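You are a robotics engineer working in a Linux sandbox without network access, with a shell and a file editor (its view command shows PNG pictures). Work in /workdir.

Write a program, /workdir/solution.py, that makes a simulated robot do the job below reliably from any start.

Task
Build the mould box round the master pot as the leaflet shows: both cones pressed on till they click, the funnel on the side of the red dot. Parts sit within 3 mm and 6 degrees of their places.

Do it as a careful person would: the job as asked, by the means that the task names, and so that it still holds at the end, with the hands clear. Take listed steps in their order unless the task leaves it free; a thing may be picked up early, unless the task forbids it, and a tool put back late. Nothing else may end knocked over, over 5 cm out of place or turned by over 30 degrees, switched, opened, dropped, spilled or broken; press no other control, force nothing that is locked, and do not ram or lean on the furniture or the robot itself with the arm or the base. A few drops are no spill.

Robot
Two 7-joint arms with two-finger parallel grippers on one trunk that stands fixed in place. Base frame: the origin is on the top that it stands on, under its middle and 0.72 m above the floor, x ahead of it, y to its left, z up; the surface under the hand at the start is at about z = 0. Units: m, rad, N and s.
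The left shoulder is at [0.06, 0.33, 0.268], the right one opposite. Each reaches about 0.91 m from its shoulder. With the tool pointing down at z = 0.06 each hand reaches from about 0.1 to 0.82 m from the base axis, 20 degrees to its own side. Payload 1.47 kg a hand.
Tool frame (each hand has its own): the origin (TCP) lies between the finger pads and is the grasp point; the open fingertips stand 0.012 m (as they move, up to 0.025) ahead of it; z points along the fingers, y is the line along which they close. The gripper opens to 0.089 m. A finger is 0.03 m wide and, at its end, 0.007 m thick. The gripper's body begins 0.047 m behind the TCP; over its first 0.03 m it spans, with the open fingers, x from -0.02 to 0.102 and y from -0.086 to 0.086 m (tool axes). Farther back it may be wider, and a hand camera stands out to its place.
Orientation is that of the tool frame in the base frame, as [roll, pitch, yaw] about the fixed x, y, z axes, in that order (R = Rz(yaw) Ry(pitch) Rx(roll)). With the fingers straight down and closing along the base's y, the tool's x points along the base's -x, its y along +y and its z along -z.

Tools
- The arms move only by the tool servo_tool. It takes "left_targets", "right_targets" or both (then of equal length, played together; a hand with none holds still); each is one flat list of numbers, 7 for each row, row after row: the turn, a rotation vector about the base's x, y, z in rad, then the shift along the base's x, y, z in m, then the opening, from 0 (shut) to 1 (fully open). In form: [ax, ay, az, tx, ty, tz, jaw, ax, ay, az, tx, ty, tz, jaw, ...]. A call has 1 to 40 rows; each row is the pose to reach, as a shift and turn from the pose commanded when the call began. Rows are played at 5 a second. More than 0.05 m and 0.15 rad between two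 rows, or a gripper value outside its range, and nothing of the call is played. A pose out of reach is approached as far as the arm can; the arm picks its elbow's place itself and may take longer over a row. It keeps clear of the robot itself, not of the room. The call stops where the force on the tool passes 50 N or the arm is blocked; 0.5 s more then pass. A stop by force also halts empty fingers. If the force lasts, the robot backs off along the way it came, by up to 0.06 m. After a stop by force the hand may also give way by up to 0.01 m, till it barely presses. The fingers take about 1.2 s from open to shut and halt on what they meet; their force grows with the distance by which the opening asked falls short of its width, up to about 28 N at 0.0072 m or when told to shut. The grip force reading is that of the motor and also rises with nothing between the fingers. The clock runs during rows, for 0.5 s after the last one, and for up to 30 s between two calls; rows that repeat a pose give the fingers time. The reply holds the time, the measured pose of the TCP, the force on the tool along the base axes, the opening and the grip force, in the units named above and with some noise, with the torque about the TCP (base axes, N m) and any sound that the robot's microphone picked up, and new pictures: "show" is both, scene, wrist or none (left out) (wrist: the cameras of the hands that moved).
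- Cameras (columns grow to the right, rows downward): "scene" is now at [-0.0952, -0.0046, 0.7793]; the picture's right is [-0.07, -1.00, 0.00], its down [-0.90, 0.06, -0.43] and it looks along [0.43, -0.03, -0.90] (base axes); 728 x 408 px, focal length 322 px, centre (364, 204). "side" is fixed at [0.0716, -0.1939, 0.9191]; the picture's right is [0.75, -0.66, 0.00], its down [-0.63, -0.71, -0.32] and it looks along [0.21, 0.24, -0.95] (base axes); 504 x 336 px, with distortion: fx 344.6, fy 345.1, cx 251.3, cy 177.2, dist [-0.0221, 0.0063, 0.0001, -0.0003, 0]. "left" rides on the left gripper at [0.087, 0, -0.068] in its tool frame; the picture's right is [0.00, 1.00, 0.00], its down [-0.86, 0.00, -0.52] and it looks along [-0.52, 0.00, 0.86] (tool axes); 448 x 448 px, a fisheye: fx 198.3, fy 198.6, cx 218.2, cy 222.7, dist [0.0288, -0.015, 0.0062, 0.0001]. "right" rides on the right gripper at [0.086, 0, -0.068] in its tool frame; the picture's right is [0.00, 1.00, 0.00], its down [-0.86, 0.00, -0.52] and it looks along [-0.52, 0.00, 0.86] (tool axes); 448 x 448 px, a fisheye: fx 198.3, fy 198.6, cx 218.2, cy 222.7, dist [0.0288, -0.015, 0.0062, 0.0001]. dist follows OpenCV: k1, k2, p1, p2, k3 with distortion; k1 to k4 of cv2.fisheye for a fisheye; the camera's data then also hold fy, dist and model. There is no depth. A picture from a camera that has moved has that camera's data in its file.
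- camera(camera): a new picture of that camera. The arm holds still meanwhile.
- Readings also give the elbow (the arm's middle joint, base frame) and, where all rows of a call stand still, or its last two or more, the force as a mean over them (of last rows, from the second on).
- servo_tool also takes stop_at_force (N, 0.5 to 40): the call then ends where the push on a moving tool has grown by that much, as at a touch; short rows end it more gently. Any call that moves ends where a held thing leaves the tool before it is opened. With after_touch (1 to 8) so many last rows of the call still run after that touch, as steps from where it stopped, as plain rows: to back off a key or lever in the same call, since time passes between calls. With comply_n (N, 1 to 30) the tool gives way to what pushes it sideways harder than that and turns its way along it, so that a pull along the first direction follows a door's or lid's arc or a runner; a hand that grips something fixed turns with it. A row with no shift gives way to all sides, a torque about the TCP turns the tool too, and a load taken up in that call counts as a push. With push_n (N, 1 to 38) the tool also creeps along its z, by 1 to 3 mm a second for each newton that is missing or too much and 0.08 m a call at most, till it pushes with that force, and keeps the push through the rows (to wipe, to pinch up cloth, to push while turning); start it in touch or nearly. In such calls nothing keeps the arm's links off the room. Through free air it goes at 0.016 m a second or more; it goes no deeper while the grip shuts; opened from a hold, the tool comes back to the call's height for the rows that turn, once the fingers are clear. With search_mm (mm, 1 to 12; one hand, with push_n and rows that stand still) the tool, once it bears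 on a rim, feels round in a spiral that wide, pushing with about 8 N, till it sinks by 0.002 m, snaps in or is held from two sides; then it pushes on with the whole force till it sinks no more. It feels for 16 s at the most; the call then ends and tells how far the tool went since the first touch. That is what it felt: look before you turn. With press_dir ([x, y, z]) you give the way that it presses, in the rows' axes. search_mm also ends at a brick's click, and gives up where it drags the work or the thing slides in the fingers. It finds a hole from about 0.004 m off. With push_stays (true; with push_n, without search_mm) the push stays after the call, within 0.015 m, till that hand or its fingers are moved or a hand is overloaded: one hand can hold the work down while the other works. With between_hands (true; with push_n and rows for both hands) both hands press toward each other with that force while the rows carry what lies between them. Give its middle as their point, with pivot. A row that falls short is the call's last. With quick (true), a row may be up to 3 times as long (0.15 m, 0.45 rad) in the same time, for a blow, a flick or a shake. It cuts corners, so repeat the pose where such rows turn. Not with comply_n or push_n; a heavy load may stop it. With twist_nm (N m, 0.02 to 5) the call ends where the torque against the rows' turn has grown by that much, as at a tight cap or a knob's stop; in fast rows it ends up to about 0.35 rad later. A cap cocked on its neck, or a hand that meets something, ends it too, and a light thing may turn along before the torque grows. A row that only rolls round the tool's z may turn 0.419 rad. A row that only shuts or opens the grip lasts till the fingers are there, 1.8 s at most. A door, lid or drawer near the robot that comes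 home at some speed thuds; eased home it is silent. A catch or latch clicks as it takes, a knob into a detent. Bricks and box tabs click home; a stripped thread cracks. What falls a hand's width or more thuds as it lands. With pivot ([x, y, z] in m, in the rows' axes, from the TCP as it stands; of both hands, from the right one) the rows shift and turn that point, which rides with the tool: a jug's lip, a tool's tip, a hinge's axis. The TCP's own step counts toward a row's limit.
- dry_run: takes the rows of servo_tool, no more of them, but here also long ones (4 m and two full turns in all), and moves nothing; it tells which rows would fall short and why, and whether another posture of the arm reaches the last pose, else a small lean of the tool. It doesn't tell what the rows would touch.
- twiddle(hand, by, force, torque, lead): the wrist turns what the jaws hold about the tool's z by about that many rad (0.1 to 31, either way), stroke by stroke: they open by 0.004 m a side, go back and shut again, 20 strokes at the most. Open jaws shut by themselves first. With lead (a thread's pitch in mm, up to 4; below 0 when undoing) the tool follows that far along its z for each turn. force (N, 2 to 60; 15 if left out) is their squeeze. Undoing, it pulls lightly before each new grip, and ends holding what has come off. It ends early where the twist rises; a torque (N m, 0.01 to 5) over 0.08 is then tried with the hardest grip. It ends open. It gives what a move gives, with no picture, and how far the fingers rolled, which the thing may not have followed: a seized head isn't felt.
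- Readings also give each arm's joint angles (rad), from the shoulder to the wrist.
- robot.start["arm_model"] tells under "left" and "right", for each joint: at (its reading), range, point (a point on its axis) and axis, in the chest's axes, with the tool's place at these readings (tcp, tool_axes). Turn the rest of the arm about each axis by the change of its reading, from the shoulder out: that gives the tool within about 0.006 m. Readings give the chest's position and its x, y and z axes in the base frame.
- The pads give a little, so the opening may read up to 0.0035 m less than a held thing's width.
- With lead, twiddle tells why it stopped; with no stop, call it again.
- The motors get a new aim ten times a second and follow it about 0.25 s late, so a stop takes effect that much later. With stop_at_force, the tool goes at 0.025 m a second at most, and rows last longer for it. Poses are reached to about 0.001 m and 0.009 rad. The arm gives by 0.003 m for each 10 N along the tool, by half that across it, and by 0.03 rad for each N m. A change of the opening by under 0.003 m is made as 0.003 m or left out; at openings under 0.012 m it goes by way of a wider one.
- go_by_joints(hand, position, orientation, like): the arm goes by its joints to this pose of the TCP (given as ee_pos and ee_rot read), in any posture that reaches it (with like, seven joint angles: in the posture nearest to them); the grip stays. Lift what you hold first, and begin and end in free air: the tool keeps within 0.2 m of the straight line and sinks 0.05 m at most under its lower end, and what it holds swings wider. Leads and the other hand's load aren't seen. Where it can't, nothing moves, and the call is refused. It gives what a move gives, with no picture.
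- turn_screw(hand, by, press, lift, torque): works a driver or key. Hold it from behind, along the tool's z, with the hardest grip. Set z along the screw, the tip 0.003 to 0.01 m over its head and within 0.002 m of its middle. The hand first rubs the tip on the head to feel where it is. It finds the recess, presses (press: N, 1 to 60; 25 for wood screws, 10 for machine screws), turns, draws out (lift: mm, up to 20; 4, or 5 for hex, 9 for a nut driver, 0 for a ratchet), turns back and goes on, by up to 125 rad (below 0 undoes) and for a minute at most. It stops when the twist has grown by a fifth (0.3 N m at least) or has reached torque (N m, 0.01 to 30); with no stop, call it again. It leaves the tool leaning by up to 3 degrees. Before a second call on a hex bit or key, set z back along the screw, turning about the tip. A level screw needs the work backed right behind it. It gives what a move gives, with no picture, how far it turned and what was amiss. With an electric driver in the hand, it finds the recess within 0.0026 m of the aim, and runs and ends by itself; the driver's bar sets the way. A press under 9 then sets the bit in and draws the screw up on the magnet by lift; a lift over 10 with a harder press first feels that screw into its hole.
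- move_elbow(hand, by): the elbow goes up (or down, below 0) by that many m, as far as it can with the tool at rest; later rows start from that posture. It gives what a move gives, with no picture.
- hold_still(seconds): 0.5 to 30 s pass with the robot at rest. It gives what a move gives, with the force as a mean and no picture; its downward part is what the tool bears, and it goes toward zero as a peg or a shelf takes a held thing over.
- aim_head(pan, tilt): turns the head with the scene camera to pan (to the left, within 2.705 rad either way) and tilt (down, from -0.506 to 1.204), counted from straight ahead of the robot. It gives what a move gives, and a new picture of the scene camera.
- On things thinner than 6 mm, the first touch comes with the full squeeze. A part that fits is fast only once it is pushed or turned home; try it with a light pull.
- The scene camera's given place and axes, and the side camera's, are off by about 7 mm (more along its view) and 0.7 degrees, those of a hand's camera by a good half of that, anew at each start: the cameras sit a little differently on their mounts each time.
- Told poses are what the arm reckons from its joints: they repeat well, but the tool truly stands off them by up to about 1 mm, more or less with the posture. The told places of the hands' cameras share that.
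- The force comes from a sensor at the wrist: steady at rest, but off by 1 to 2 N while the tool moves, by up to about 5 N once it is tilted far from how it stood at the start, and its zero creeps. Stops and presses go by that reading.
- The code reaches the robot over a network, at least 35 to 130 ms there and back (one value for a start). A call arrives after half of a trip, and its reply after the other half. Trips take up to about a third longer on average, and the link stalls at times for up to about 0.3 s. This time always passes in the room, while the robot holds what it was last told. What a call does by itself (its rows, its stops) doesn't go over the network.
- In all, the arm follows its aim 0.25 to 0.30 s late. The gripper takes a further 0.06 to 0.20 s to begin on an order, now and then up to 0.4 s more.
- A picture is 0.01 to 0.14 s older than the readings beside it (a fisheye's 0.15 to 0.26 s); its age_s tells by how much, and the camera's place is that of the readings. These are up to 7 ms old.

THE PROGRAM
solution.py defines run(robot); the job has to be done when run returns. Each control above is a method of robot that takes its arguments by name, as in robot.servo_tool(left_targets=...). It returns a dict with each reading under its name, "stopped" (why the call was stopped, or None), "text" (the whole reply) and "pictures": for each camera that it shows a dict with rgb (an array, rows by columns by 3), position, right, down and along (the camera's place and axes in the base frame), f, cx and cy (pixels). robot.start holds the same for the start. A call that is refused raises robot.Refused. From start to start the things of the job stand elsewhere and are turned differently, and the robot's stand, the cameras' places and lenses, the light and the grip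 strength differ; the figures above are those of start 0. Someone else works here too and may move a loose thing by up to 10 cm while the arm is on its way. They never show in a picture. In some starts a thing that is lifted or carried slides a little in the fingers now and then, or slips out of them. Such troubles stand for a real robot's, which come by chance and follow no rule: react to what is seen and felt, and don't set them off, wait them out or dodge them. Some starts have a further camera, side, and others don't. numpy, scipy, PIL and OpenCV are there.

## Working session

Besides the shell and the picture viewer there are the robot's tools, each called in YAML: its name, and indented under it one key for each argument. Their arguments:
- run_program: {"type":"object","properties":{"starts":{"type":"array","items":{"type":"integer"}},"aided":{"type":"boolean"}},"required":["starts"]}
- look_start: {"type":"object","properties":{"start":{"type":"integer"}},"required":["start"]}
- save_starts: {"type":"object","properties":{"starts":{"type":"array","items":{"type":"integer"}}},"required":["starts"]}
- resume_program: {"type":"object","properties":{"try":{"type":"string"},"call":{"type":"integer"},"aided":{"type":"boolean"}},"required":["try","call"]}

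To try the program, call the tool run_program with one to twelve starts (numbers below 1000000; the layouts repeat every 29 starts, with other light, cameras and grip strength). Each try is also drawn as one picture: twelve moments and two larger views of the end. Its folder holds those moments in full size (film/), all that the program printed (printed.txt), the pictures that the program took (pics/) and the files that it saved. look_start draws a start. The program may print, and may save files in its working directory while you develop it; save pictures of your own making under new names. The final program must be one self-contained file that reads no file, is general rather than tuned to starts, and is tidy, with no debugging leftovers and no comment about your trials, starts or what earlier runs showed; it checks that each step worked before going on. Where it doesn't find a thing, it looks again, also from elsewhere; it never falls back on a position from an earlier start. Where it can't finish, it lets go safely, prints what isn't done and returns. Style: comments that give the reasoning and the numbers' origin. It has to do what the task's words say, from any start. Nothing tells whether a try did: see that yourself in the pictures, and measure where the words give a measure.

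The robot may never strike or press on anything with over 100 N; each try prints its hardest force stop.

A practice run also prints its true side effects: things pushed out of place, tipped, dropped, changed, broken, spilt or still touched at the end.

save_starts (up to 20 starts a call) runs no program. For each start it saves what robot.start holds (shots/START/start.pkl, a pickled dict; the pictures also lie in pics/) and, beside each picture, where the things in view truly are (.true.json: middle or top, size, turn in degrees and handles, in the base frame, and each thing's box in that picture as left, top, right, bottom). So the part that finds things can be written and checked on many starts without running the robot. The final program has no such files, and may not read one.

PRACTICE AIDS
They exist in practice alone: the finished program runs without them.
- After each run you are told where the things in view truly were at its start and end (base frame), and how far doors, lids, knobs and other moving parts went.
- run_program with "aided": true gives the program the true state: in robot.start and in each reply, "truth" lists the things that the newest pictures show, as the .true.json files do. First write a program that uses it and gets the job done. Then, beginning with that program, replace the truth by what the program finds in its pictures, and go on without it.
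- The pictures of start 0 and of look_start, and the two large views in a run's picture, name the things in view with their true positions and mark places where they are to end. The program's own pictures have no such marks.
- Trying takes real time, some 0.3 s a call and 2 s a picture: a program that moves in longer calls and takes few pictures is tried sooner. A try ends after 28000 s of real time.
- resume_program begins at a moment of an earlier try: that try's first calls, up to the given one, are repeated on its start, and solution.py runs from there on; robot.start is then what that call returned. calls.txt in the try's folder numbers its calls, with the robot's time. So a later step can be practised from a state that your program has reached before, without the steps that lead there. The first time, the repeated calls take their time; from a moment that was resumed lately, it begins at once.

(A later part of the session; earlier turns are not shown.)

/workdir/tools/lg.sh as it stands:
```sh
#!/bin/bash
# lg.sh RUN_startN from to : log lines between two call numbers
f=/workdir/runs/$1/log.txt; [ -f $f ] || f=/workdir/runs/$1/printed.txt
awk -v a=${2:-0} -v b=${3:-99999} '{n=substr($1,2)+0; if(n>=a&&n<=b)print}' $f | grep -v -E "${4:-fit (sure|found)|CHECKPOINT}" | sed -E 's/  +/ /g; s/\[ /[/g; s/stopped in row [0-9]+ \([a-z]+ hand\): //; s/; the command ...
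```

```bash
cd /workdir && cat src/c_arm.py src/c_bench.py
```

```text
# --------------------------------------------------------------------------- the arms

class Trouble(Exception):
    """Something did not go as planned; the message says what."""


# A picture with nothing usable in it can leave the sums without data: that is trouble too.
MISHAPS = (Trouble, ArithmeticError, IndexError, ValueError, cv2.error)


class Link:
    """The robot and its latest readings."""

    def __init__(self, robot):
        self.robot, self.readings = robot, dict(robot.start)
        self.clicked = False        # a cone was heard to snap on, and not to pop off since

    def call(self, control, **arguments):
        try:
            reply = getattr(self.robot, control)(**arguments)
        except self.robot.Refused as refusal:
            raise Trouble(f"{control} was refused ({refusal})") from refusal
        if control != "dry_run":
            self.readings.update(reply)
        heard = str(reply.get("heard"))
        self.clicked = "snap" in heard or self.clicked and "pop" not in heard
        trace_call(self, control, arguments, reply)  #DBG
        return reply

    def picture(self, camera):
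        return self.call("camera", camera=camera)["pictures"][camera]


ROW_SHIFT, ROW_TURN, MOST_ROWS = 0.04, 0.125, 40     # a row may make 0.05 m and 0.15 rad at most
HAND_CAMERA = frame((0.0865, 0, -0.068), (0, -31.1 * DEG, 0)) @ spot(yaw=np.pi / 2)     # as described
# From the arm model: shoulder to elbow to wrist, the angle of the forearm's axis to that line,
# and the way on from the wrist, first across the tool's z and then along it, to the TCP.
UPPER_ARM, FOREARM, FOREARM_CRANK, WRIST_LINK, WRIST_BEHIND = 0.298, 0.351, 12.7 * DEG, 0.076, 0.247
GRIPPER_CORNERS = np.array([(0, 40, -15), (0, -40, -15), (55, 0, -75)]) * MM     # fingers and camera

# A held part: its pose in the tool frame, and the fingers' opening when they took it.
Load = namedtuple("Load", "shape held width")


def line(start, end, shift=ROW_SHIFT, turn=ROW_TURN):
    """Poses from just after `start` to `end`, a row apart."""
    count = max(1, int(np.ceil((apart(start, end) / (shift, turn)).max())))
    return [between(start, end, (k + 1) / count) for k in range(count)]


class Arm:
    """One arm, moved by absolute poses, with its fingers and its camera."""

    def __init__(self, link, name):
        self.link, self.name = link, name
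        self.side = 1 if name == "left" else -1
        self.shoulder = np.array([0.06, 0.33 * self.side, 0.268])
        # Parked, the arm points outward: above everything on the table, out of the scene
        # camera's way, and with its elbow and its shoulder's housing turned from the work.
        self.park = tool_pose((-0.03, 0.84 * self.side, 0.34), 1.75 * self.side)
        self.ready = tool_pose((0.36, 0.33 * self.side, 0.33), 0)
        self.mount = HAND_CAMERA
        self.jaw = 1.0
        self.aim = None         # the pose last commanded, unless a stop has replaced it
        self.load = None

    def reading(self, key):
        return np.array(self.link.readings[f"{self.name}_{key}"], float)

    @property
    def pose(self):
        return frame(self.reading("ee_pos"), Rotation.from_euler("xyz", self.reading("ee_rot")).as_rotvec())

    @property
    def opening(self):
        return float(self.reading("opening"))

    @property
    def is_pressing(self):
        return self.aim is not None and apart(self.aim, self.pose)[0] > 2 * MM

    def rows(self, base, path):
        """The servo's flat list; turns beyond half a turn carry on without a jump."""
        rows, last = [], np.zeros(3)
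        for pose in path:
            turn = turn_between(base, pose)
            last = min(turn, turn - 2 * np.pi * unit(turn), key=lambda choice: norm(choice - last))
            rows += [*last, *(pose[:3, 3] - base[:3, 3]), self.jaw]
        return {f"{self.name}_targets": [float(number) for number in rows]}

    def play(self, path, **options):
        """Follow poses that are a row apart; returns why it stopped, if it did."""
        base = self.pose
        if self.is_pressing:
            # Rows count from the commanded pose, which lies deeper while the tool presses.
            base, path = self.aim, line(self.aim, path[0]) + path[1:]
        while path:
            count = sum(1 for _ in itertools.takewhile(lambda pose: apart(base, pose)[1] < 2.8, path[:MOST_ROWS]))
            reply = self.link.call("servo_tool", **self.rows(base, path[:count]), **options)
            base, path = path[count - 1], path[count:]
            stopped = reply["stopped"] or ("out of reach" if "out of reach" in reply["text"] else None)
            self.aim = None if stopped else base
            if self.load and (abs(self.opening - self.load.width) > 3 * MM or "left the tool" in str(stopped)):
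                raise Trouble("it slipped")
            if stopped:
                return stopped
        return None

    def follow(self, path):
        """Move through free air, where any stop is a mishap."""
        stopped = self.play(path)
        if apart(self.pose, path[-1])[0] > (0.003 if stopped else 0.01):
            raise Trouble(f"the {self.name} arm did not get there ({stopped})")

    def move(self, target, shift=ROW_SHIFT):
        self.follow(line(self.pose, target, shift))

    def settle(self, target):
        """Friction leaves the arm up to a millimetre off, as its readings show: make that up."""
        for _ in range(3):
            if (apart(self.pose, target) < (0.3 * MM, 0.003)).all():
                break
            self.move(target)

    def feel(self, target, force, shift=3 * MM):
        """Move slowly till the target or a touch; tells whether it touched."""
        return bool(self.play(line(self.pose, target, shift), stop_at_force=force))

    def grip(self, opening):
        """Open or shut.  Pressure is taken off first, or the freed tool would spring ahead."""
        if self.is_pressing:
            self.play([self.pose] * 2)
        self.jaw = float(np.clip(opening / FULL_OPENING, 0, 1))
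        self.play([self.pose] * 2)

    def look(self):
        """A picture from this hand; it waits a moment, as pictures are up to 0.26 s old."""
        self.play([self.pose])
        trace_look(self)  #DBG
        return View(self.link.picture(self.name), self.pose, self.mount, self.opening)

    def reaches(self, *legs):
        """Ask the robot whether it could follow some paths in turn from where it stands."""
        stride = sum(map(len, legs)) // (MOST_ROWS - len(legs)) + 1
        path = [pose for leg in legs for pose in leg[::-stride][::-1]]
        try:
            return "every row is in reach" in self.link.call("dry_run", **self.rows(self.pose, path))["text"]
        except Trouble:
            return False

    def is_wound_up(self):
        """Whether the servo has let the elbow sink aside or flipped the wrist."""
        _, _, upper_twist, _, twist, bend, _ = self.reading("joint angles")
        _, plain_twist, *_ = self.posture(self.pose)
        return abs(upper_twist) > 1.1 or abs(twist * -self.side - plain_twist) > 1.2 or bend < 0.1

    def is_near(self, pose):
        return apart(self.pose, pose)[0] < 0.02

    def go_plainly(self, pose):
        """Go by the joints to a pose with the fingers down, into the posture with the elbow straight up.

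        The servo would share such a wide swing between two joints, and so twist the elbow aside.
        """
        self.aim = None
        self.link.call("go_by_joints", hand=self.name, position=pose[:3, 3].tolist(),
                       orientation=Rotation.from_matrix(pose[:3, :3]).as_euler("xyz").tolist(),
                       like=[-self.side * float(self.polar(pose)[1]), -0.2, 0, 1.9, 0, 1.4, 0])
        if not self.is_near(pose):
            raise Trouble(f"the {self.name} arm was stopped on its way")

    def polar(self, tool):
        """A tool pose as radius and bearing from the shoulder, height, roll, and two leans.

        The roll is the heading less the bearing.  It is about what the last joint has to
        give, so a move that changes it evenly never winds that joint past its stop.
        """
        offset, heading = tool[:3, 3] - self.shoulder, azimuth(upright(tool)[:3, 0])
        return np.array([norm(offset[:2]), azimuth(offset), tool[2, 3], wrap(heading - azimuth(offset)),
                         *carry(spot(yaw=-heading), lean_turn(tool))[:2]])

    def swing(self, start, end):
        """Poses a row apart on an arc round the shoulder, flattened toward the room's wall."""
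        first, last = self.polar(start), self.polar(end)
        if apart(start, self.pose)[1] < 1e-6:       # near half a turn, only the joint tells which way round
            joint = self.side * self.reading("joint angles")[6]
            first[3] = joint + wrap(first[3] - joint)
        poses = []
        for radius, bearing, height, roll, *lean in np.linspace(first, last, 60):
            position = self.shoulder * (1, 1, 0) + radius * level(bearing) + UP * height
            position[0] = min(position[0], max(start[0, 3], end[0, 3], 0.42))
            poses.append(spot(*position, bearing + roll) @ frame(turn=(*lean, 0)) @ FINGERS_DOWN)
        rows = np.cumsum([0] + [(apart(*pair) / (ROW_SHIFT, ROW_TURN)).max() for pair in zip(poses, poses[1:])])
        marks = np.interp(np.linspace(0, rows[-1], int(rows[-1]) + 2)[1:], rows, np.arange(60))
        return [between(poses[int(mark)], poses[min(int(mark) + 1, 59)], mark % 1) for mark in marks]

    def posture(self, tool):
        """The arm with its elbow up: the wrist's place from the shoulder, and the last three joints."""
        fingers = tool[:3, 2]
        wrist = last_joint = carry(tool, -UP * WRIST_BEHIND) - self.shoulder
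        for _ in range(3):
            reach, out = norm(wrist), level(azimuth(wrist))
            cosine = (reach ** 2 + FOREARM ** 2 - UPPER_ARM ** 2) / (2 * reach * FOREARM)
            slope = np.arcsin(wrist[2] / reach) - np.arccos(np.clip(cosine, -1, 1)) - FOREARM_CRANK
            forearm = out * np.cos(slope) + UP * np.sin(slope)
            link = unit(forearm - (forearm @ fingers) * fingers)
            wrist = last_joint - WRIST_LINK * link
        hinge, elbow = unit(np.cross(forearm, fingers)), np.cross(UP, out)
        twist = np.arctan2(np.cross(elbow, hinge) @ forearm, elbow @ hinge)
        return wrist, twist, np.arccos(forearm @ fingers), np.arctan2(link @ tool[:3, 1], link @ tool[:3, 0])

    def strain(self, tool):
        """How awkward a pose is: 0 is easy, from 3 on it is hardly reached.

        The wrist can be 0.63 m from the shoulder at most, its joints end at about 3 rad, and it
        flips when straight.  The robot keeps a wrist 0.2 m from the axes of both pedestals, a
        gripper 0.11 m, and both of them 0.1 m from the trunk's.
        """
        wrist, twist, bend, roll = self.posture(tool)
        own, other = self.shoulder[:2], self.shoulder[:2] * (1, -1)
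        hand, joint = carry(tool, GRIPPER_CORNERS)[:, :2], carry(tool, -UP * WRIST_BEHIND)[:2]
        excess = [(norm(wrist) - 0.59) / 0.015, (abs(twist) - 1.6) / 0.3, (abs(roll) - 2.2) / 0.4,
                  (0.45 - bend) / 0.15, (bend - 2.1) / 0.15,
                  (0.25 - norm(joint - own)) / 0.016, (0.26 - norm(own + wrist[:2] - other)) / 0.02,
                  (0.135 - min(norm(hand - own).min(), norm(hand - other).min())) / 0.008,
                  (0.115 - norm(hand).min()) / 0.01, (0.15 - norm(joint)) / 0.015]
        return np.maximum(excess, 0).sum()


# --------------------------------------------------------------------------- the map

# How well a loose thing is known: as a patch of colour, by a fit, or by a fit from above.
# From the side, a lying cone can have the outline of a standing one.
GLIMPSED, FITTED, SURE = range(3)


class Loose:
    """A loose thing as last seen."""

    def __init__(self, shape, pose, grade=GLIMPSED):
        self.shape, self.pose, self.grade = shape, pose, grade

    @property
    def centre(self):
        return carry(self.pose, colour_centre(self.shape))


KIT = {LONG_WALL: 2, SHORT_WALL: 2, POT: 1, BRIDGE: 1, FUNNEL: 1, CONE: 2, PIN: 1, HOLDER: 1}
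# Things that show a part's colour too, if only as a fringe.
ALIKE = {PIN: (RACK, LONG_WALL), HOLDER: (RACK, LONG_WALL, PIN), BRIDGE: (POT, *WALLS),
         LONG_WALL: (PIN,), SHORT_WALL: (POT,)}
# Pads and fingers are steered by close measurement and may pass nearer than the rest.
LEEWAY = np.array([5, 5, 3, 3] + [0] * 9) * MM
LEAST_ROOM = 5.5 * MM
SILL = 0.37             # the room's wall is 0.42 m behind the plate's middle; its sill juts out


class Bench:
    """What is known of the table: the fixed things, the parts built in, the loose things."""

    def __init__(self):
        self.plate = self.rack = self.leaflet = None
        self.built = {}         # by step: (shape, its pose in the plate's frame)
        self.loose = []
        self.tumbled = set()    # the shapes of which one may lie in any way at all

    def on_plate(self):
        """What stands on the plate, in its frame."""
        return [(BOSS, np.eye(4)), *((PEG, peg) for peg in PEGS), *self.built.values()]

    def things(self, without=None):
        """Everything as (shape, pose)."""
        things = [(COLUMN, spot(x, y)) for x, y in ((0, 0), (0.06, 0.33), (0.06, -0.33))]
        if self.plate is not None:
            things += [(PLATE, self.plate), *((shape, self.plate @ seat) for shape, seat in self.on_plate())]
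        if self.rack is not None:
            things.append((RACK, self.rack))
        if self.leaflet is not None:
            things.append((LEAFLET, self.leaflet @ LEAFLET_SHEET))
        return things + [(thing.shape, thing.pose) for thing in self.loose if thing is not without]

    def of(self, shape):
        return [thing for thing in self.loose if thing.shape is shape]

    def free_slots(self, shape):
        """The poses in the rack's empty slots for a wall."""
        slots = [self.rack @ slot for wall, slot in RACK_SLOTS if wall is shape]
        return [slot for slot in slots
                if all(apart(thing.pose, slot)[0] > 0.02 or thing.grade < SURE for thing in self.of(shape))]

    def gaps(self, pose, boxes, things):
        """How far each of some boxes is from the table, the room's wall and the things."""
        gaps, back = np.minimum(lowest_points(pose, boxes), AMPLE), inverse(pose)
        if self.plate is not None:
            gaps = np.minimum(gaps, self.plate[0, 3] + SILL + lowest_points(pose, boxes, level(np.pi)))
        for shape, place in things:
            if box_distances(boxes, carry(back @ place, shape.middle)).min() < shape.radius + AMPLE:
                gaps = np.minimum(gaps, clearances(inverse(place) @ pose, boxes, shape.skin))
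        return gaps

    def crowding(self, tool, opening, things):
        """A cost that grows as the gripper nears things: 0 with room to spare, inf without room."""
        room = self.gaps(tool, gripper_boxes(opening), things) + LEEWAY
        return np.inf if room.min() < LEAST_ROOM else np.maximum(1 - room / 0.014, 0).sum() * 2

    def floor_under(self, point):
        """The height of the level surface at a point: table, plate, boss or rack."""
        levels = [shape.high[2] for shape, pose in ((PLATE, self.plate), (BOSS, self.plate), (RACK, self.rack))
                  if pose is not None and (np.abs(carry(inverse(pose), point)[:2]) < shape.high[:2]).all()]
        return max(levels, default=0.0)

    def blobs(self, view, shape):
        """The patches of a part's colour that nothing well known accounts for."""
        known = [thing for thing in self.things() if thing[0] in (LEAFLET, *ALIKE.get(shape, ()))]
        known += [(other, self.plate @ seat) for other, seat in (RED_DOT, *self.built.values())
                  if other.tint == shape.tint]
        known += [(shape, thing.pose) for thing in self.of(shape) if thing.grade == SURE]
        height = carry(resting(shape, RESTS[shape][0], 0), colour_centre(shape))[2]
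        blobs = view.blobs(shape.tint, height, *np.array(AREAS[shape]) * 1e-4, known)
        # Beyond these bounds lie the floor, the neighbouring kit and the side table.
        return [blob for blob in blobs
                if abs(blob[:, 1].mean() - self.plate[1, 3]) < 0.47 and -0.03 < blob[:, 0].mean() < 0.75]

    def survey(self, view):
        """Bring the loose things up to date with a picture."""
        for shape, count in KIT.items():
            if shape in WALLS and shape not in self.tumbled:
                continue
            self.loose = [thing for thing in self.loose if not (thing.shape is shape and self.misses(view, thing))]
            for blob in sorted(self.blobs(view, shape), key=len):
                new = self.sighting(view, shape, blob)
                same = [old for old in self.of(shape)
                        if old.grade < SURE and norm(new.centre - old.centre) < max(shape.radius * 0.6, 0.014)]
                if all(new.grade >= old.grade for old in same):
                    self.loose = [thing for thing in self.loose if thing not in same] + [new]
            # With all parts of a kind accounted for, older fits and mere glimpses are mistakes.
            count -= sum(other is shape for other, _ in self.built.values())
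            ranked = sorted(self.of(shape)[::-1], key=lambda thing: -thing.grade)
            if sum(thing.grade > GLIMPSED for thing in ranked) >= count:
                self.loose = [thing for thing in self.loose if thing not in ranked[count:]]

    def sighting(self, view, shape, blob):
        """Fit a patch that is near and well inside the picture; just note any other."""
        pixels = view.pixels(blob)
        floor = self.floor_under(view.on_level(pixels.mean(0), 0.025))
        pose = resting(shape, RESTS[shape][0], main_axis(blob), floor)
        centre = carry(pose, colour_centre(shape))
        glimpse = Loose(shape, shifted(pose, view.on_level(pixels.mean(0), centre[2]) - centre))
        ring = glimpse.centre + 0.7 * shape.radius * np.array([level(k * np.pi / 4) for k in range(8)])
        if (shape in WALLS or view.bend is None or not view.shows(ring).all()
                or norm(glimpse.centre - view.eye) > 0.15 + 4 * shape.radius):
            return glimpse
        fit = identify(view, shape, blob, floor, self.round_about(shape))
        if fit.merit < POOR_FIT:
            return glimpse
        steep = unit(view.eye - glimpse.centre)[2] > np.cos(22 * DEG)
        if steep: trace_fit("sure", fit)  #DBG
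        sure = steep and fit.merit > GOOD_FIT and shape not in self.tumbled
        return Loose(shape, fit.pose, SURE if sure else FITTED)

    def round_about(self, shape):
        """Everything but the loose things that might be the very part that is being looked for."""
        doubtful = [thing.pose for thing in self.loose
                    if thing.grade == GLIMPSED or thing.shape is shape and thing.grade < SURE]
        return [thing for thing in self.things() if not any(thing[1] is pose for pose in doubtful)]

    def misses(self, view, thing):
        """Whether a close picture gives a clear sight of a thing's place, and hardly of its colour."""
        if view.bend is None or norm(thing.centre - view.eye) > 0.3:
            return False
        skin = thing.shape.skin[coloured(thing.shape, thing.shape.skin)]
        points = carry(thing.pose, 0.7 * skin[::len(skin) // 40 + 1] + 0.3 * colour_centre(thing.shape))
        clear = view.shows(points)
        for shape, pose in self.things(without=thing):
            clear &= ~shape.blocks(carry(inverse(pose), view.eye), carry(inverse(pose), points))
        return clear.mean() > 0.5 and view.sample(view.mask(thing.shape.tint), points[None, clear]).mean() < 0.15
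```

```bash
cd /workdir && tools/lg.sh 034_start60 100 310 CHECKPOINT | head -150
```

```text
[103 156s] gripped 15.7 of 15; off [-0.3 0.5 -0.2] F [0.3 -0.3 0. ]
[104 157s] route vias 0 rows 19 top 0.076
[107 165s] put down True [0.1 -0.4 0.1]
[112 170s] fit sure: x [0.1 -0.1 -0. 0. 0. -52.6] swell -0.2 merit 0.77 n 34
[112 170s] map FUNNEL[183 17] l0 y9 g1 e[0 0 0] | CONE[292 46] l0 y-11 g2 e[1 1 -1] ; all: BCFHPP
[112 170s] 192 picks
[114 170s] plan right cost 1.6 pick [292 46 57] h139 t-0 open 31 place [260 86 47] h135 t-0 refused 0
[117 176s] fit found: x [0.7 -1.4 0. 0. 0. 0. ] swell -0.0 merit 0.90 n 36
[124 186s] gripped 15.0 of 15; off [-0.2 -0. 0.3] F [0.4 0. -0.2]
[125 187s] route vias 0 rows 6 top 0.098
[129 190s] fit held: x [-0.1 0.2 -0. -0.1 -1.7 -0. -0. ] swell 0.1 merit 0.55 n 37
[129 190s] fit plate: x [-0.4 0.4 0.3 -0.9 0.7 6.9] swell -0.2 merit 0.87 n 184
[132 192s] fit held: x [0. 0.3 -0. 0.9 0.9 -0. -0. ] swell 0.1 merit 0.61 n 37
[132 192s] fit plate: x [-0.5 -0. 0.4 -0.2 1.3 6.9] swell -0.2 merit 0.83 n 172
[136 197s] DEPTH CONE 3 N [1. -0.6 -0. ]
[137 199s] reply: touch{'heard': 'snap'}
[137 199s] press 15 True [1.4 0.9 -2.4]
[142 203s] fit seated: x [0.3 -0.2 0.3 -4. 1.8 -0. ] swell 0.2 merit 0.93 n 35
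[142 203s] ===== the pot
[146 209s] map BRIDGE[143 -195] l0 y-127 g1 e[1 0 0] | FUNNEL[183 16] l0 y-15 g1 e[0 -1 0] | POT[470 -286] l0 y5 g1 e[0 0 0] | HOLDER[263 -220] l0 y180 g1 ; all: BFHPP
[150 213s] fit sure: x [0. 0. 0. -0. 0. 0.5] swell 0.0 merit 0.97 n 60
[150 213s] map POT[470 -286] l0 y0 g2 e[0 0 0] | HOLDER[263 -220] l0 y-180 g1 ; all: BFHPP
[150 213s] 508 picks
[152 213s] plan right cost 0.8 pick [470 -286 37] h75 t0 open 67 place [287 50 53] h90 t0 refused 0
[155 218s] fit found: x [0. -0. -0. -0. 0. -0.] swell -0.2 merit 0.79 n 99
[162 228s] gripped 51.4 of 51; off [-0.4 -0.2 0.3] F [-0.1 0.2 0.2]
[163 229s] route vias 0 rows 14 top 0.105
[167 234s] fit held: x [-0.9 0.2 -0.1 3.5 13.7 -0.1 -0. ] swell 0.5 merit 0.60 n 111
[167 234s] fit plate: x [-0.1 0.2 0.3 -0.9 0.9 4.6] swell -0.1 merit 0.87 n 156
[170 236s] fit held: x [-1. 0.3 -0.1 3.2 16. -0.1 -0. ] swell 0.5 merit 0.59 n 111
[170 236s] fit plate: x [-0.1 0.2 0.3 -0.5 -0.5 5.7] swell -0.0 merit 0.85 n 155
[174 241s] DEPTH POT 3 N [0.3 -0. -0.4]
[179 245s] fit seated: x [0.1 0.8 0.2 -9.8 -4.3 -0. ] swell 0.3 merit 0.74 n 97
[179 245s] ===== the first long wall
[179 245s] 308 picks
[181 245s] plan right cost 3.7 pick [263 267 86] h90 t-0 open 22 place [331 50 86] h90 t-0 refused 0
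[184 256s] fit found: x [1.6 -0.1 0. 1.6 -0.2 11.9] swell 0.1 merit 0.81 n 118
[191 265s] gripped 5.9 of 6; off [0.1 0.6 -0.1] F [-0.1 0. -0.1]
[192 266s] route vias 0 rows 13 top 0.201
[196 271s] fit held: x [0.6 0.3 -0.2 0.2 1. 0.4 -0. ] swell -0.2 merit 0.69 n 105
[196 271s] fit plate: x [0.2 0.3 -0. 1.1 -1.5 4.4] swell -0.1 merit 0.87 n 181
[199 273s] fit held: x [0.2 0.3 0.4 -1.4 0.9 0.9 0. ] swell -0.1 merit 0.68 n 105
[199 273s] fit plate: x [0.4 0.5 0.1 1.9 -0.4 4.4] swell -0.2 merit 0.88 n 169
[203 277s] DEPTH LONG_WALL 3 N [-0.4 0.1 9.3]
[204 278s] DEPTH LONG_WALL 10 N [-0.4 0.1 8.9]
[207 280s] fit held: x [0.5 0.2 0.2 1.8 0.8 0.8 0. ] swell -0.1 merit 0.68 n 106
[207 280s] fit plate: x [0.2 0.1 0.1 1.9 -0.9 4. ] swell -0.1 merit 0.87 n 170
[211 284s] DEPTH LONG_WALL 3 N [0.8 0.1 11.1]
[212 286s] DEPTH LONG_WALL 10 N [0.8 0.4 -0.3]
[217 291s] fit seated: x [0.1 0.3 -0.5 -5.5 -13.6 6.9] swell -0.4 merit 0.82 n 71
[217 291s] ===== the second long wall
[217 291s] 312 picks
[219 291s] plan right cost 5.3 pick [207 213 86] h90 t-0 open 22 place [243 -4 86] h90 t-0 refused 0
[222 295s] fit found: x [2. -0.4 -0.5 6.4 1.4 12.3] swell -0.1 merit 0.80 n 92
[229 305s] gripped 5.9 of 6; off [0.2 0.2 -0.3] F [0.2 0.2 0.2]
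[230 306s] route vias 0 rows 10 top 0.151
[234 310s] fit held: x [-0.2 -0.1 0.5 4.7 -0.2 -5.7 0. ] swell -0.0 merit 0.63 n 65
[234 310s] fit plate: x [-0.2 -0. -0.3 -0.5 -1.3 6.3] swell -0.0 merit 0.86 n 151
[237 312s] fit held: x [-0.6 -0.1 0.2 3.4 -0.2 -5.2 0. ] swell -0.0 merit 0.56 n 68
[237 312s] fit plate: x [-0.1 0.1 -0.2 -0.4 -1. 4.9] swell -0.0 merit 0.79 n 149
[241 316s] DEPTH LONG_WALL 3 N [-0.2 -0.3 9.4]
[242 318s] DEPTH LONG_WALL 10 N [0.7 -1.3 4.9]
[245 320s] fit held: x [-0.7 -0. -2.8 1.2 0.5 -6.3 -0. ] swell 0.1 merit 0.54 n 67
[245 320s] fit plate: x [0. 0. -0.2 -0. -0.9 5.6] swell -0.0 merit 0.84 n 149
[249 324s] DEPTH LONG_WALL 3 N [1.1 0.1 6.4]
[250 326s] DEPTH LONG_WALL 10 N [1.4 0.6 3.3]
[255 330s] fit seated: x [3.3 0.7 1.3 1.4 28.5 6.8] swell 0.2 merit 0.78 n 95
[255 330s] ===== the first short wall
[255 330s] 140 picks
[257 330s] plan right cost 1.8 pick [318 266 82] h90 t-0 open 22 place [287 -3 82] h-0 t-0 refused 0
[260 335s] fit found: x [1. -0.6 0. -3.5 -0.1 12.7] swell -0.0 merit 0.92 n 90
[267 344s] gripped 5.9 of 6; off [0.3 -0.1 0.1] F [0.2 0.6 0. ]
[268 346s] route vias 0 rows 18 top 0.183
[272 351s] fit held: x [-0.2 0.1 -0.3 1.9 -0.1 -5.8 -0. ] swell -0.2 merit 0.81 n 91
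[272 351s] fit plate: x [-0.3 -0. -0.3 0.5 -1.4 5.9] swell 0.0 merit 0.73 n 142
[275 353s] fit held: x [0.5 0.1 -0.8 2. 0.9 -5.2 -0. ] swell -0.3 merit 0.76 n 91
[275 353s] fit plate: x [-0.3 -0. -0.4 0.8 -1.6 6.7] swell -0.0 merit 0.68 n 142
[279 360s] DEPTH SHORT_WALL 3 N [-0.8 0. 44.6]
[280 361s] DEPTH SHORT_WALL 10 N [0.9 0.3 43.2]
[283 364s] fit held: x [-0.8 0.2 -1.4 -0.7 -1.5 -5.4 -0. ] swell -0.2 merit 0.76 n 91
[283 364s] fit plate: x [-0.1 -0.3 -0.5 0.8 -1.1 6.1] swell -0.0 merit 0.69 n 142
[287 368s] DEPTH SHORT_WALL 3 N [1.8 -0.1 87.2]
[288 372s] DEPTH SHORT_WALL 10 N [1.6 0.3 49.7]
[291 374s] fit held: x [-0.3 0.2 -2. -1. -1.4 -5.3 -0. ] swell -0.3 merit 0.72 n 91
[291 374s] fit plate: x [0.1 -0.2 -0.5 0.2 -1.6 5.7] swell 0.0 merit 0.70 n 141
[295 380s] DEPTH SHORT_WALL 3 N [0.1 0.8 49.8]
[296 382s] DEPTH SHORT_WALL 10 N [0.3 0.8 49.5]
[299 384s] fit held: x [-1.3 0.2 -2. -0.7 -2.1 -5.5 -0. ] swell -0.2 merit 0.69 n 91
[299 384s] fit plate: x [0.1 -0. -0.5 0.6 -2.1 6.1] swell -0.0 merit 0.68 n 142
[303 390s] DEPTH SHORT_WALL 3 N [0.1 -0.8 49.5]
[304 392s] DEPTH SHORT_WALL 10 N [-0.1 -0.5 49. ]
[305 393s] TROUBLE misfit it would not go in
[306 395s] route vias 0 rows 15 top 0.198
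[309 402s] regrip [1.3 0.6 1.4]
```

```bash
cd /workdir && cat src/a_geometry.py
```

```text
"""Build the mould box round the master pot, in the leaflet's order.

    cones -> pot -> long walls -> short walls -> bridge -> weight pin -> funnel

The scene camera gives a rough map.  Everything precise comes from the hand cameras:
the known outlines of the parts are fitted to the edges in their pictures.  Just before
a part is put in, the held part and its seat are measured in one and the same picture,
so errors of the arm and of the camera's mount cancel.  The last millimetres are felt.

Poses are 4 x 4 matrices.  Lengths are in metres, except outlines, which are given in
millimetres.  The parts' measures were taken from calibrated pictures of the kit.
"""
import contextlib
import itertools
from collections import namedtuple

import cv2
import numpy as np
from scipy.ndimage import gaussian_filter1d
from scipy.spatial import cKDTree
from scipy.spatial.transform import Rotation

MM = 1e-3
DEG = np.pi / 180
UP = np.array([0.0, 0.0, 1.0])
FINGERS_DOWN = np.diag([1.0, -1, -1, 1])


# --------------------------------------------------------------------------- poses

def frame(shift=(0, 0, 0), turn=(0, 0, 0)):
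    """A pose from a shift and a rotation vector."""
    pose = np.eye(4)
    pose[:3, :3] = cv2.Rodrigues(np.array(turn, float))[0]
    pose[:3, 3] = shift
    return pose


def spot(x=0.0, y=0.0, z=0.0, yaw=0.0):
    return frame((x, y, z), (0, 0, yaw))


def inverse(pose):
    return np.linalg.inv(pose)


def carry(pose, points):
    return points @ pose[:3, :3].T + pose[:3, 3]


def shifted(pose, shift):
    return frame(shift) @ pose


def raised(pose, height):
    return shifted(pose, UP * height)


def backed(tool, distance):
    """A tool pose drawn back as steeply upward as the plane between its pads allows."""
    return shifted(tool, unit(UP - tool[2, 1] * tool[:3, 1]) * distance)


def turned(pose, turn, about):
    """The pose turned by a rotation vector (base axes) about a point."""
    return frame(about, turn) @ shifted(pose, -np.asarray(about))


def turn_between(start, end):
    return Rotation.from_matrix(end[:3, :3] @ start[:3, :3].T).as_rotvec()


def norm(vector):
    return np.linalg.norm(vector, axis=-1)


def unit(vector):
    return vector / (norm(vector)[..., None] + 1e-12)


def wrap(angle):
    return (angle + np.pi) % (2 * np.pi) - np.pi


def azimuth(vector):
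    return np.arctan2(vector[1], vector[0])


def level(angle):
    return np.array([np.cos(angle), np.sin(angle), 0.0])


def lean_of(pose):
    """The angle between a part's own z axis and the vertical."""
    return np.arccos(np.clip(pose[2, 2], -1, 1))


def tool_pose(position, heading, tilt=0.0):
    """Fingers down and the camera toward `heading`; a positive tilt lifts the camera's side."""
    return spot(*position, heading) @ frame(turn=(0, -tilt, 0)) @ FINGERS_DOWN


def lean_turn(tool):
    """The rotation vector that has taken a tool's fingers away from straight down."""
    return unit(np.cross(tool[:3, 2], UP)) * np.arccos(np.clip(-tool[2, 2], -1, 1))


def upright(tool):
    return turned(tool, -lean_turn(tool), tool[:3, 3])


def between(start, end, share):
    pose = frame(turn=turn_between(start, end) * share) @ start
    pose[:3, 3] = start[:3, 3] + (end[:3, 3] - start[:3, 3]) * share
    return pose


def apart(first, second):
    """The distance and the angle between two poses."""
    return np.array([norm(first[:3, 3] - second[:3, 3]), norm(turn_between(first, second))])


def box_span(origin, rays, low, high):
    """Where rays enter and leave an axis-aligned box (they miss it if enter > leave)."""
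    rays = np.where(np.abs(rays) < 1e-9, 1e-9, rays)
    first, second = (low - origin) / rays, (high - origin) / rays
    return np.minimum(first, second).max(-1), np.maximum(first, second).min(-1)


# --------------------------------------------------------------------------- shapes

class Shape:
    """An anticlockwise outline in the x-z plane, either extruded along y or spun round z.

    The origin is the middle of the bottom.  `tint` names the colour channel in which
    the shape stands out; `marks` are further edges on its top, as (channel, points,
    tangents, outward directions).
    """

    def __init__(self, half_outline, tint, thickness=None, marks=()):
        half = np.array(half_outline, float) * MM
        self.outline = np.vstack([half, half[::-1] * [-1, 1]])
        self.tint, self.marks, self.spun = tint, marks, thickness is None
        width = half[:, 0].max()
        self.depth = width if self.spun else thickness * MM / 2
        self.low = np.array([-width, -self.depth, half[:, 1].min()])
        self.high = np.array([width, self.depth, half[:, 1].max()])
        self.box = np.array([[self.low, self.high]])
        self.middle = (self.low + self.high) / 2
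        self.radius = norm(self.high - self.middle)
        self.sides = np.roll(self.outline, -1, 0) - self.outline
        self.normals = unit(self.sides[:, ::-1] * [1, -1])
        self.ridges = self._spun_ridges(len(half)) if self.spun else self._extruded_ridges()
        self.skin = self._skin()

    def _spun_ridges(self, count):
        rows = []
        for i in range(count):
            radius, height = self.outline[i]
            for angle in np.linspace(0, 2 * np.pi, max(12, int(radius * 2400)), endpoint=False):
                out = level(angle)
                faces = [out * n[0] + UP * n[1] for n in (self.normals[i - 1], self.normals[i])]
                if self._convex(i):
                    rows.append([out * radius + UP * height, np.cross(UP, out), *faces])
        return np.array(rows)

    def _extruded_ridges(self):
        rows, across = [], np.array([0.0, 1.0, 0.0])

        def lift(flat):
            return np.array([flat[0], 0.0, flat[1]])

        for i, corner in enumerate(self.outline):
            side, face = lift(self.sides[i]), lift(self.normals[i])
            for share in spread(norm(side), 5 * MM):
                for sign in (-1, 1):
                    point = lift(corner) + side * share + across * sign * self.depth
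                    rows.append([point, unit(side), face, across * sign])
            if self._convex(i):
                # A wall's ends are only 6 mm wide but tell where it is lengthwise: sample densely.
                for share in spread(2 * self.depth, max(self.depth / 6, 1.2 * MM)):
                    point = lift(corner) + across * (2 * share - 1) * (self.depth - 0.8 * MM)
                    rows.append([point, across, lift(self.normals[i - 1]), face])
        return np.array(rows)

    def _convex(self, i):
        return self.sides[i - 1] @ self.normals[i] > 0

    def _skin(self):
        """Points on the surface, 5 mm apart (10 on large things): the shape as an obstacle."""
        pitch = 5 * MM if self.radius < 0.125 else 10 * MM
        counts = np.ceil((self.high - self.low) / pitch).astype(int) + 1
        axes = [np.linspace(*span) for span in zip(self.low, self.high, counts)]
        grid = np.stack(np.meshgrid(*axes), -1).reshape(-1, 3)
        gap = self.distance(grid)
        return np.vstack([grid[(gap < 1e-6) & (gap > -0.8 * pitch)], self.ridges[:, 0]])

    def distance(self, points):
        """Signed distance of points (in the shape's frame) from its surface."""
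        first = np.hypot(points[..., 0], points[..., 1]) if self.spun else points[..., 0]
        offset = np.stack([first, points[..., 2]], -1)[..., None, :] - self.outline
        share = np.clip((offset * self.sides).sum(-1) / (self.sides ** 2).sum(-1), 0, 1)
        gap = norm(offset - share[..., None] * self.sides).min(-1)
        rise = np.where(self.sides[:, 1] == 0, 1e-12, self.sides[:, 1])
        along = offset[..., 1] / rise
        passed = (offset[..., 1] > 0) != (offset[..., 1] > self.sides[:, 1])
        inside = (passed & (offset[..., 0] < along * self.sides[:, 0])).sum(-1) % 2 == 1
        gap = np.where(inside, -gap, gap)
        return gap if self.spun else np.maximum(gap, np.abs(points[..., 1]) - self.depth)

    def edges(self, eye):
        """The edges seen from `eye`, as a list like `marks`: the silhouette, then the marks."""
        point, tangent, first, second = self.ridges.transpose(1, 0, 2)
        facing = [((eye - point) * face).sum(1) > 0 for face in (first, second)]
        rim = list(np.stack([point, tangent, unit(first + second)], 1)[facing[0] != facing[1]])
        if self.spun:
            rim += self._flanks(eye)
        marks = [mark for mark in self.marks if eye[2] > mark[1][0, 2]]
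        return [(self.tint, *np.array(rim).transpose(1, 0, 2)), *marks]

    def _flanks(self, eye):
        """The lines along which the sight grazes each cone-shaped section."""
        rows = []
        for i in range(len(self.outline) // 2 - 1):
            (radius, height), side, face = self.outline[i], self.sides[i], self.normals[i]
            if face[0] < 0.05:
                continue
            cosine = (radius - face[1] * (eye[2] - height) / face[0]) / (norm(eye[:2]) + 1e-9)
            for sign in (-1, 1) if abs(cosine) < 1 else ():
                out = level(azimuth(eye) + sign * np.arccos(cosine))
                slope = out * side[0] + UP * side[1]
                for share in spread(norm(side), 2 * MM):
                    rows.append([out * radius + UP * height + slope * share, unit(slope),
                                 out * face[0] + UP * face[1]])
        return rows

    def blocks(self, eye, points, beyond=False):
        """Which sight lines from the eye to the points (or on beyond them) meet the shape."""
        rays = points - eye
        enter, leave = box_span(eye, rays, self.low, self.high)
        enter = np.maximum(enter, 1.0 if beyond else 0.0)
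        leave = leave if beyond else np.minimum(leave, 1.0)
        hit = enter < leave
        if hit.any():
            steps = np.linspace(enter[hit], leave[hit], 14, axis=1)[:, 1:-1, None]
            hit[hit] = (self.distance(eye + steps * rays[hit, None]) < 0).any(1)
        return hit


def spread(length, spacing):
    """Evenly spread shares of a length, clear of its ends."""
    count = max(1, int(round(length / spacing)))
    return (np.arange(count) + 0.5) / count


def disc_mark(tint, x, z, radius):
    out = np.array([level(a) for a in np.linspace(0, 2 * np.pi, 24, endpoint=False)])
    return tint, (np.array([x, 0, z]) + radius * out) * MM, np.cross(UP, out), out


def groove_marks():
    """The upper edges of the four grooves (6.5 mm wide) between their crossings."""
    rows = []
    for along, across, offset, reach in (((1, 0, 0), (0, 1, 0), 44, 46), ((0, 1, 0), (1, 0, 0), 53, 37)):
        along, across = np.array(along, float), np.array(across, float)
        for side, edge in itertools.product((-1, 1), repeat=2):
            for step in [*np.linspace(-reach, reach, 14), -reach - 17, reach + 17]:
                point = along * step + across * (side * offset + edge * 3.25) + UP * 16
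                rows.append([point * MM, along, across * edge])
    return ("dark", *np.array(rows).transpose(1, 0, 2))


# The plate's x axis points at the red dot, the bridge's at the funnel's hole.
PLATE = Shape([(95, 0), (95, 16)], "dark", 150, [groove_marks(), disc_mark("red", 77.5, 16, 11)])
BOSS = Shape([(22.5, 16), (21, 26)], None)
PEG = Shape([(2.5, 0), (2.5, 7.5)], None)
RACK = Shape([(85, 0), (85, 16)], "wood", 194)
HOLDER = Shape([(55, 0), (55, 19)], "wood", 30)
COLUMN = Shape([(50, 0), (50, 400)], None)      # the trunk, or an arm's pedestal
CONE = Shape([(7.9, 0), (6.7, 17.2), (5, 19), (2.4, 20)], "blue")
POT = Shape([(25.3, 0), (25.3, 32), (23.1, 39), (17.7, 44), (11.5, 45.5), (11.5, 48)], "green")
LONG_WALL = Shape([(68, 0), (70, 2), (70, 84), (58, 84), (56.5, 80), (56.5, 42), (49.5, 42), (49.5, 80),
                   (48, 84)], "yellow", 6)
SHORT_WALL = Shape([(40.5, 0), (40.5, 42), (47.5, 42), (47.5, 0), (59, 0), (61, 2), (61, 84), (19, 84),
                    (18, 76)], "teal", 6)
BRIDGE = Shape([(57, 8), (57, 0), (64, 0), (64, 24)], "sage", 34,
               [disc_mark("dark", 0, 24, 4.4), disc_mark("dark", 36, 24, 7.3)])
PIN = Shape([(2, 0), (3.3, 1.5), (3.3, 40), (10, 40), (10, 59), (9, 60)], "brass")
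FUNNEL = Shape([(5.3, 0), (6.4, 1.5), (6.4, 12), (9.3, 12), (20, 29.5), (20, 42)], "red")

WALLS = (LONG_WALL, SHORT_WALL)

PLATE_TOP = 16 * MM
RED_DOT = Shape([(11, 0), (11, 0.2)], "red"), spot(77.5 * MM, 0, PLATE_TOP)
BOSS_TOP = 26.5 * MM
PEGS = (spot(36 * MM, 27 * MM, PLATE_TOP), spot(-36 * MM, -27 * MM, PLATE_TOP))

# The walls stand 55 mm apart in the rack, 4 mm above the table, the long ones first.
RACK_SLOTS = [(shape, spot(0, y * MM, 4 * MM)) for shape, y in
              ((LONG_WALL, -82.5), (LONG_WALL, -27.5), (SHORT_WALL, 27.5), (SHORT_WALL, 82.5))]


# --------------------------------------------------------------------------- the gripper

FULL_OPENING = 0.0887
FINGER_WIDTH = 0.030
AMPLE = 0.02        # more clearance than this makes no difference


def tip_ahead(opening):
    """How far the fingertips stand ahead of the TCP; the linkage swings them on an arc."""
    return np.interp(opening, [0, 0.013, 0.027, 0.04, 0.053, 0.071, 0.089],
                     [0.0243, 0.0247, 0.0246, 0.0236, 0.0219, 0.018, 0.012])


def gripper_boxes(opening):
    """The gripper as boxes (low corner, high corner) in the tool frame; the pads come first."""
    tip, pad = tip_ahead(opening) / MM, opening / 2 / MM
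    boxes = []
    for (x, y, z) in (((-15, 15), (pad, pad + 7), (tip - 20, tip)),            # pad
                      ((-15, 15), (pad, pad + 12), (tip - 45, tip - 19)),      # finger
                      ((-15, 15), (pad, pad + 26), (-50, tip - 42)),           # its hinge
                      ((-8, 8), (pad + 5, min(pad + 48, 86)), (-85, tip - 58))):   # knuckle
        boxes += [(x, y, z), (x, (-y[1], -y[0]), z)]
    boxes += [((-23, 33), (-53, 53), (-85, -47)),       # body
              ((-38, 38), (-53, 53), (-160, -85)),
              ((-58, -35), (-20, 20), (-125, -85)),     # block on its back
              ((30, 108), (-23, 23), (-130, -47)),      # camera and bracket
              ((-48, 48), (-48, 48), (-290, -160))]     # wrist
    return np.array(boxes, float).transpose(0, 2, 1) * MM


def clearances(pose, boxes, obstacles):
    """Each box's least distance from obstacle points (negative: inside), up to AMPLE."""
    points = carry(inverse(pose), obstacles)
    near = ((points > boxes[:, 0].min(0) - AMPLE) & (points < boxes[:, 1].max(0) + AMPLE)).all(1)
    return box_distances(boxes, points[near, None]).min(0, initial=AMPLE)


def box_distances(boxes, points):
    outside = np.maximum(boxes[:, 0] - points, points - boxes[:, 1])
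    return norm(np.maximum(outside, 0)) + np.minimum(outside.max(-1), 0)


def lowest_points(pose, boxes, axis=UP):
    """The height of each box's lowest corner, or its like along another axis."""
    return axis @ pose[:3, 3] + (boxes * (axis @ pose[:3, :3])).min(1).sum(1)


def gap_between(first, second):
    """The least distance between two grippers, each given as (pose, opening), up to AMPLE."""
    shares = np.stack(np.meshgrid(*[np.linspace(0, 1, 5)] * 3), -1).reshape(-1, 1, 3)
    gaps = []
    for (pose, opening), (other, other_opening) in ((first, second), (second, first)):
        low, high = gripper_boxes(other_opening).transpose(1, 0, 2)
        points = carry(other, (low + shares * (high - low)).reshape(-1, 3))
        gaps.append(clearances(pose, gripper_boxes(opening), points).min())
    return min(gaps)
```

```bash
cd /workdir && ls runs/034_start60 | head -100 | tr '\n' ' '; cat tools/mont.py tools/ld.py tools/walls.py
```

```text
calls.txt film film.png fit_0043_000_found.jpg fit_0065_001_found.jpg fit_0074_002_held.jpg fit_0077_003_held.jpg fit_0087_004_seated.jpg fit_0096_005_found.jpg fit_0117_006_found.jpg fit_0129_007_held.jpg fit_0132_008_held.jpg fit_0142_009_seated.jpg fit_0155_010_found.jpg fit_0167_011_held.jpg fit_0170_012_held.jpg fit_0179_013_seated.jpg fit_0184_014_found.jpg fit_0196_015_held.jpg fit_0199_016_held.jpg fit_0207_017_held.jpg fit_0217_018_seated.jpg fit_0222_019_found.jpg fit_0234_020_held.jpg fit_0237_021_held.jpg fit_0245_022_held.jpg fit_0255_023_seated.jpg fit_0260_024_found.jpg fit_0272_025_held.jpg fit_0275_026_held.jpg fit_0283_027_held.jpg fit_0291_028_held.jpg fit_0299_029_held.jpg fit_0321_030_held.jpg fit_0324_031_held.jpg fit_0332_032_held.jpg fit_0340_033_held.jpg fit_0348_034_held.jpg fit_0371_035_held.jpg fit_0374_036_held.jpg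 fit_0382_037_held.jpg fit_0390_038_held.jpg fit_0398_039_held.jpg fit_0406_040_held.jpg fit_0414_041_held.jpg fit_0422_042_held.jpg fit_0430_043_held.jpg fit_0438_044_held.jpg fit_0446_045_held.jpg fit_0454_046_held.jpg fit_0462_047_held.jpg fit_0473_048_held.jpg fit_0476_049_held.jpg fit_0486_050_seated.jpg fit_0491_051_found.jpg fit_0503_052_held.jpg fit_0506_053_held.jpg fit_0514_054_held.jpg fit_0522_055_held.jpg fit_0530_056_held.jpg fit_0553_057_held.jpg fit_0556_058_held.jpg fit_0564_059_held.jpg fit_0572_060_held.jpg fit_0580_061_held.jpg fit_0600_062_held.jpg fit_0603_063_held.jpg fit_0611_064_held.jpg fit_0619_065_held.jpg fit_0627_066_held.jpg fit_0635_067_held.jpg fit_0643_068_held.jpg fit_0651_069_held.jpg fit_0659_070_held.jpg fit_0666_071_held.jpg fit_0674_072_held.jpg fit_0682_073_held.jpg fit_0690_074_held.jpg fit_0701_075_held.jpg fit_0704_076_held.jpg fit_0712_077_held.jpg fit_0721_078_seated.jpg fit_0726_079_found.jpg fit_0749_080_tumbled.jpg fit_0749_081_tumbled.jpg fit_0749_082_tumbled.jpg fit_0749_083_tumbled.jpg fit_0754_084_found.jpg fit_0766_085_held.jpg fit_0769_086_held.jpg fit_0777_087_held.jpg fit_0785_088_held.jpg fit_0793_089_held.jpg fit_0877_090_held.jpg fit_0880_091_held.jpg fit_0889_092_seated.jpg fit_0894_093_found.jpg fit_0906_094_held.jpg fit_0909_095_held.jpg fit_0917_096_held.jpg import cv2,numpy as np,sys
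def mont(ims,cols,out,scale=1,labels=None):
    ims=[cv2.resize(i,None,fx=scale,fy=scale,interpolation=cv2.INTER_CUBIC if scale>1 else cv2.INTER_AREA) for i in ims]
    h=max(i.shape[0] for i in ims);w=max(i.shape[1] for i in ims)
    rows=(len(ims)+cols-1)//cols
    M=np.zeros((rows*h,cols*w,3),np.uint8)
    for k,i in enumerate(ims):
        r,c=divmod(k,cols);M[r*h:r*h+i.shape[0],c*w:c*w+i.shape[1]]=i
        if labels: cv2.putText(M,str(labels[k]),(c*w+4,r*h+16),0,0.55,(0,255,255),2)
    cv2.imwrite(out,M)
if __name__=='__main__':
    out,cols,scale=sys.argv[1],int(sys.argv[2]),float(sys.argv[3])
    mont([cv2.imread(f) for f in sys.argv[4:]],cols,out,scale,[f.split('/')[-1][:-4] if 'shots' not in f else f.split('/')[1] for f in sys.argv[4:]])
import sys,json,glob,time,pickle,os
sys.path[:0]=['/workdir','/workdir/tools']
import solution as S
from solution import *
from solution import _Loader
S.trace=lambda *w: print(*w)
def picture(png):
    d=json.load(open(png[:-4]+'.json'));d['rgb']=cv2.imread(png)[...,::-1].copy()
    return d
def state(run,name):
    st=_Loader(open(f'/workdir/runs/{run}/state_{name}.pkl','rb')).load()
    b=Bench();vars(b).update(st['bench']);b.loose=[Loose(**t) for t in st['loose']]
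    return b
def looks(run):
    out=[]
    with open(f'/workdir/runs/{run}/looks.pkl','rb') as f:
        while True:
            try: out.append(_Loader(f).load())
            except EOFError: break
    pngs=sorted(p for p in glob.glob(f'/workdir/runs/{run}/pics/*.png') if ('left' in p or 'right' in p) and '/000_' not in p)
    pngs.sort(key=lambda p:int(os.path.basename(p).split('_')[0]))
    for l,p in zip(out,pngs): l['png']=p
    return {l['calls']:l for l in out}
def view(run,call):
    l=looks(run)[call]
    v=View(picture(l['png']),l['tool'],l['mount'],l['opening']); v.look=l
    return v
def tile(v,things,matches=(),size=400,pad=25):
    im=np.clip(v.rgb,0,255).astype(np.uint8)[...,::-1]
    P=np.vstack([v.pixels(carry(p,e[1])) for s,p in things for e in s.edges(carry(inverse(p),v.eye))])
    lo=np.maximum(P.min(0)-pad,0).astype(int);hi=np.minimum(P.max(0)+pad,v.size).astype(int)
    sc=size/max(hi-lo)
    im=cv2.resize(im[lo[1]:hi[1],lo[0]:hi[0]],None,fx=sc,fy=sc,interpolation=cv2.INTER_CUBIC)
    F=[m[3][m[5]] for m in matches if m[0] is v]
    for pts,c in ((np.vstack(F) if F else [],(0,255,0)),(P,(255,0,255))):
        for q in pts: cv2.circle(im,tuple(int(a) for a in np.round((q-lo+.5)*sc-.5)),1,c,-1)
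    out=np.zeros((size,size,3),np.uint8); out[:im.shape[0],:im.shape[1]]=im[:size,:size]
    return out
def save(tiles,path='/workdir/view/m.png',cols=4):
    h=max(t.shape[0] for t in tiles); w=max(t.shape[1] for t in tiles)
    im=np.zeros((h*((len(tiles)-1)//cols+1),w*min(cols,len(tiles)),3),np.uint8)
    for i,t in enumerate(tiles): im[i//cols*h:i//cols*h+t.shape[0],i%cols*w:i%cols*w+t.shape[1]]=t
    cv2.imwrite(path,im)
def bgr(v): return np.ascontiguousarray(np.clip(v.rgb,0,255).astype(np.uint8)[...,::-1])
import sys,re,glob
for run in sys.argv[1:]:
  for d in sorted(glob.glob(f'runs/{run}_start*')):
    step='';cur=None
    def flush():
        if cur and 'wall' in cur['step'] and cur['held']:
            print(d[5:].replace('_start','/'),cur['step'][4:].replace('first ','1').replace('second ','2').replace(' wall',''),cur['plan'],'pitch',' '.join(cur['held'][:4]),'| z',' '.join(cur['depth'][:7]),f"({len(cur['depth'])})" if len(cur['depth'])>7 else '')
    for l in open(d+'/log.txt'):
        if '=====' in l: flush();cur=None;step=l.split('===== ')[1].strip()
        m=re.search(r'plan (\w)\w+ cost \S+ pick .*? t(-?\d+) open',l)
        if m: flush();cur=dict(step=step,plan=f't{m[2]}',held=[],depth=[])
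        m=re.search(r'fit (held|SLID): x \[(.*?)\]',l)
        if m and cur:
            x=[float(v) for v in m[2].split()]
            cur['held'].append(f"S{x[6]:.0f}:" if m[1]=='SLID' else f'{x[4]:.0f}')
        m=re.search(r'DEPTH \S+ (\d+) N \[(.*?)\]',l)
        if m and cur: cur['depth'].append(f'{float(m[2].split()[2]):.0f}')
    flush()
```

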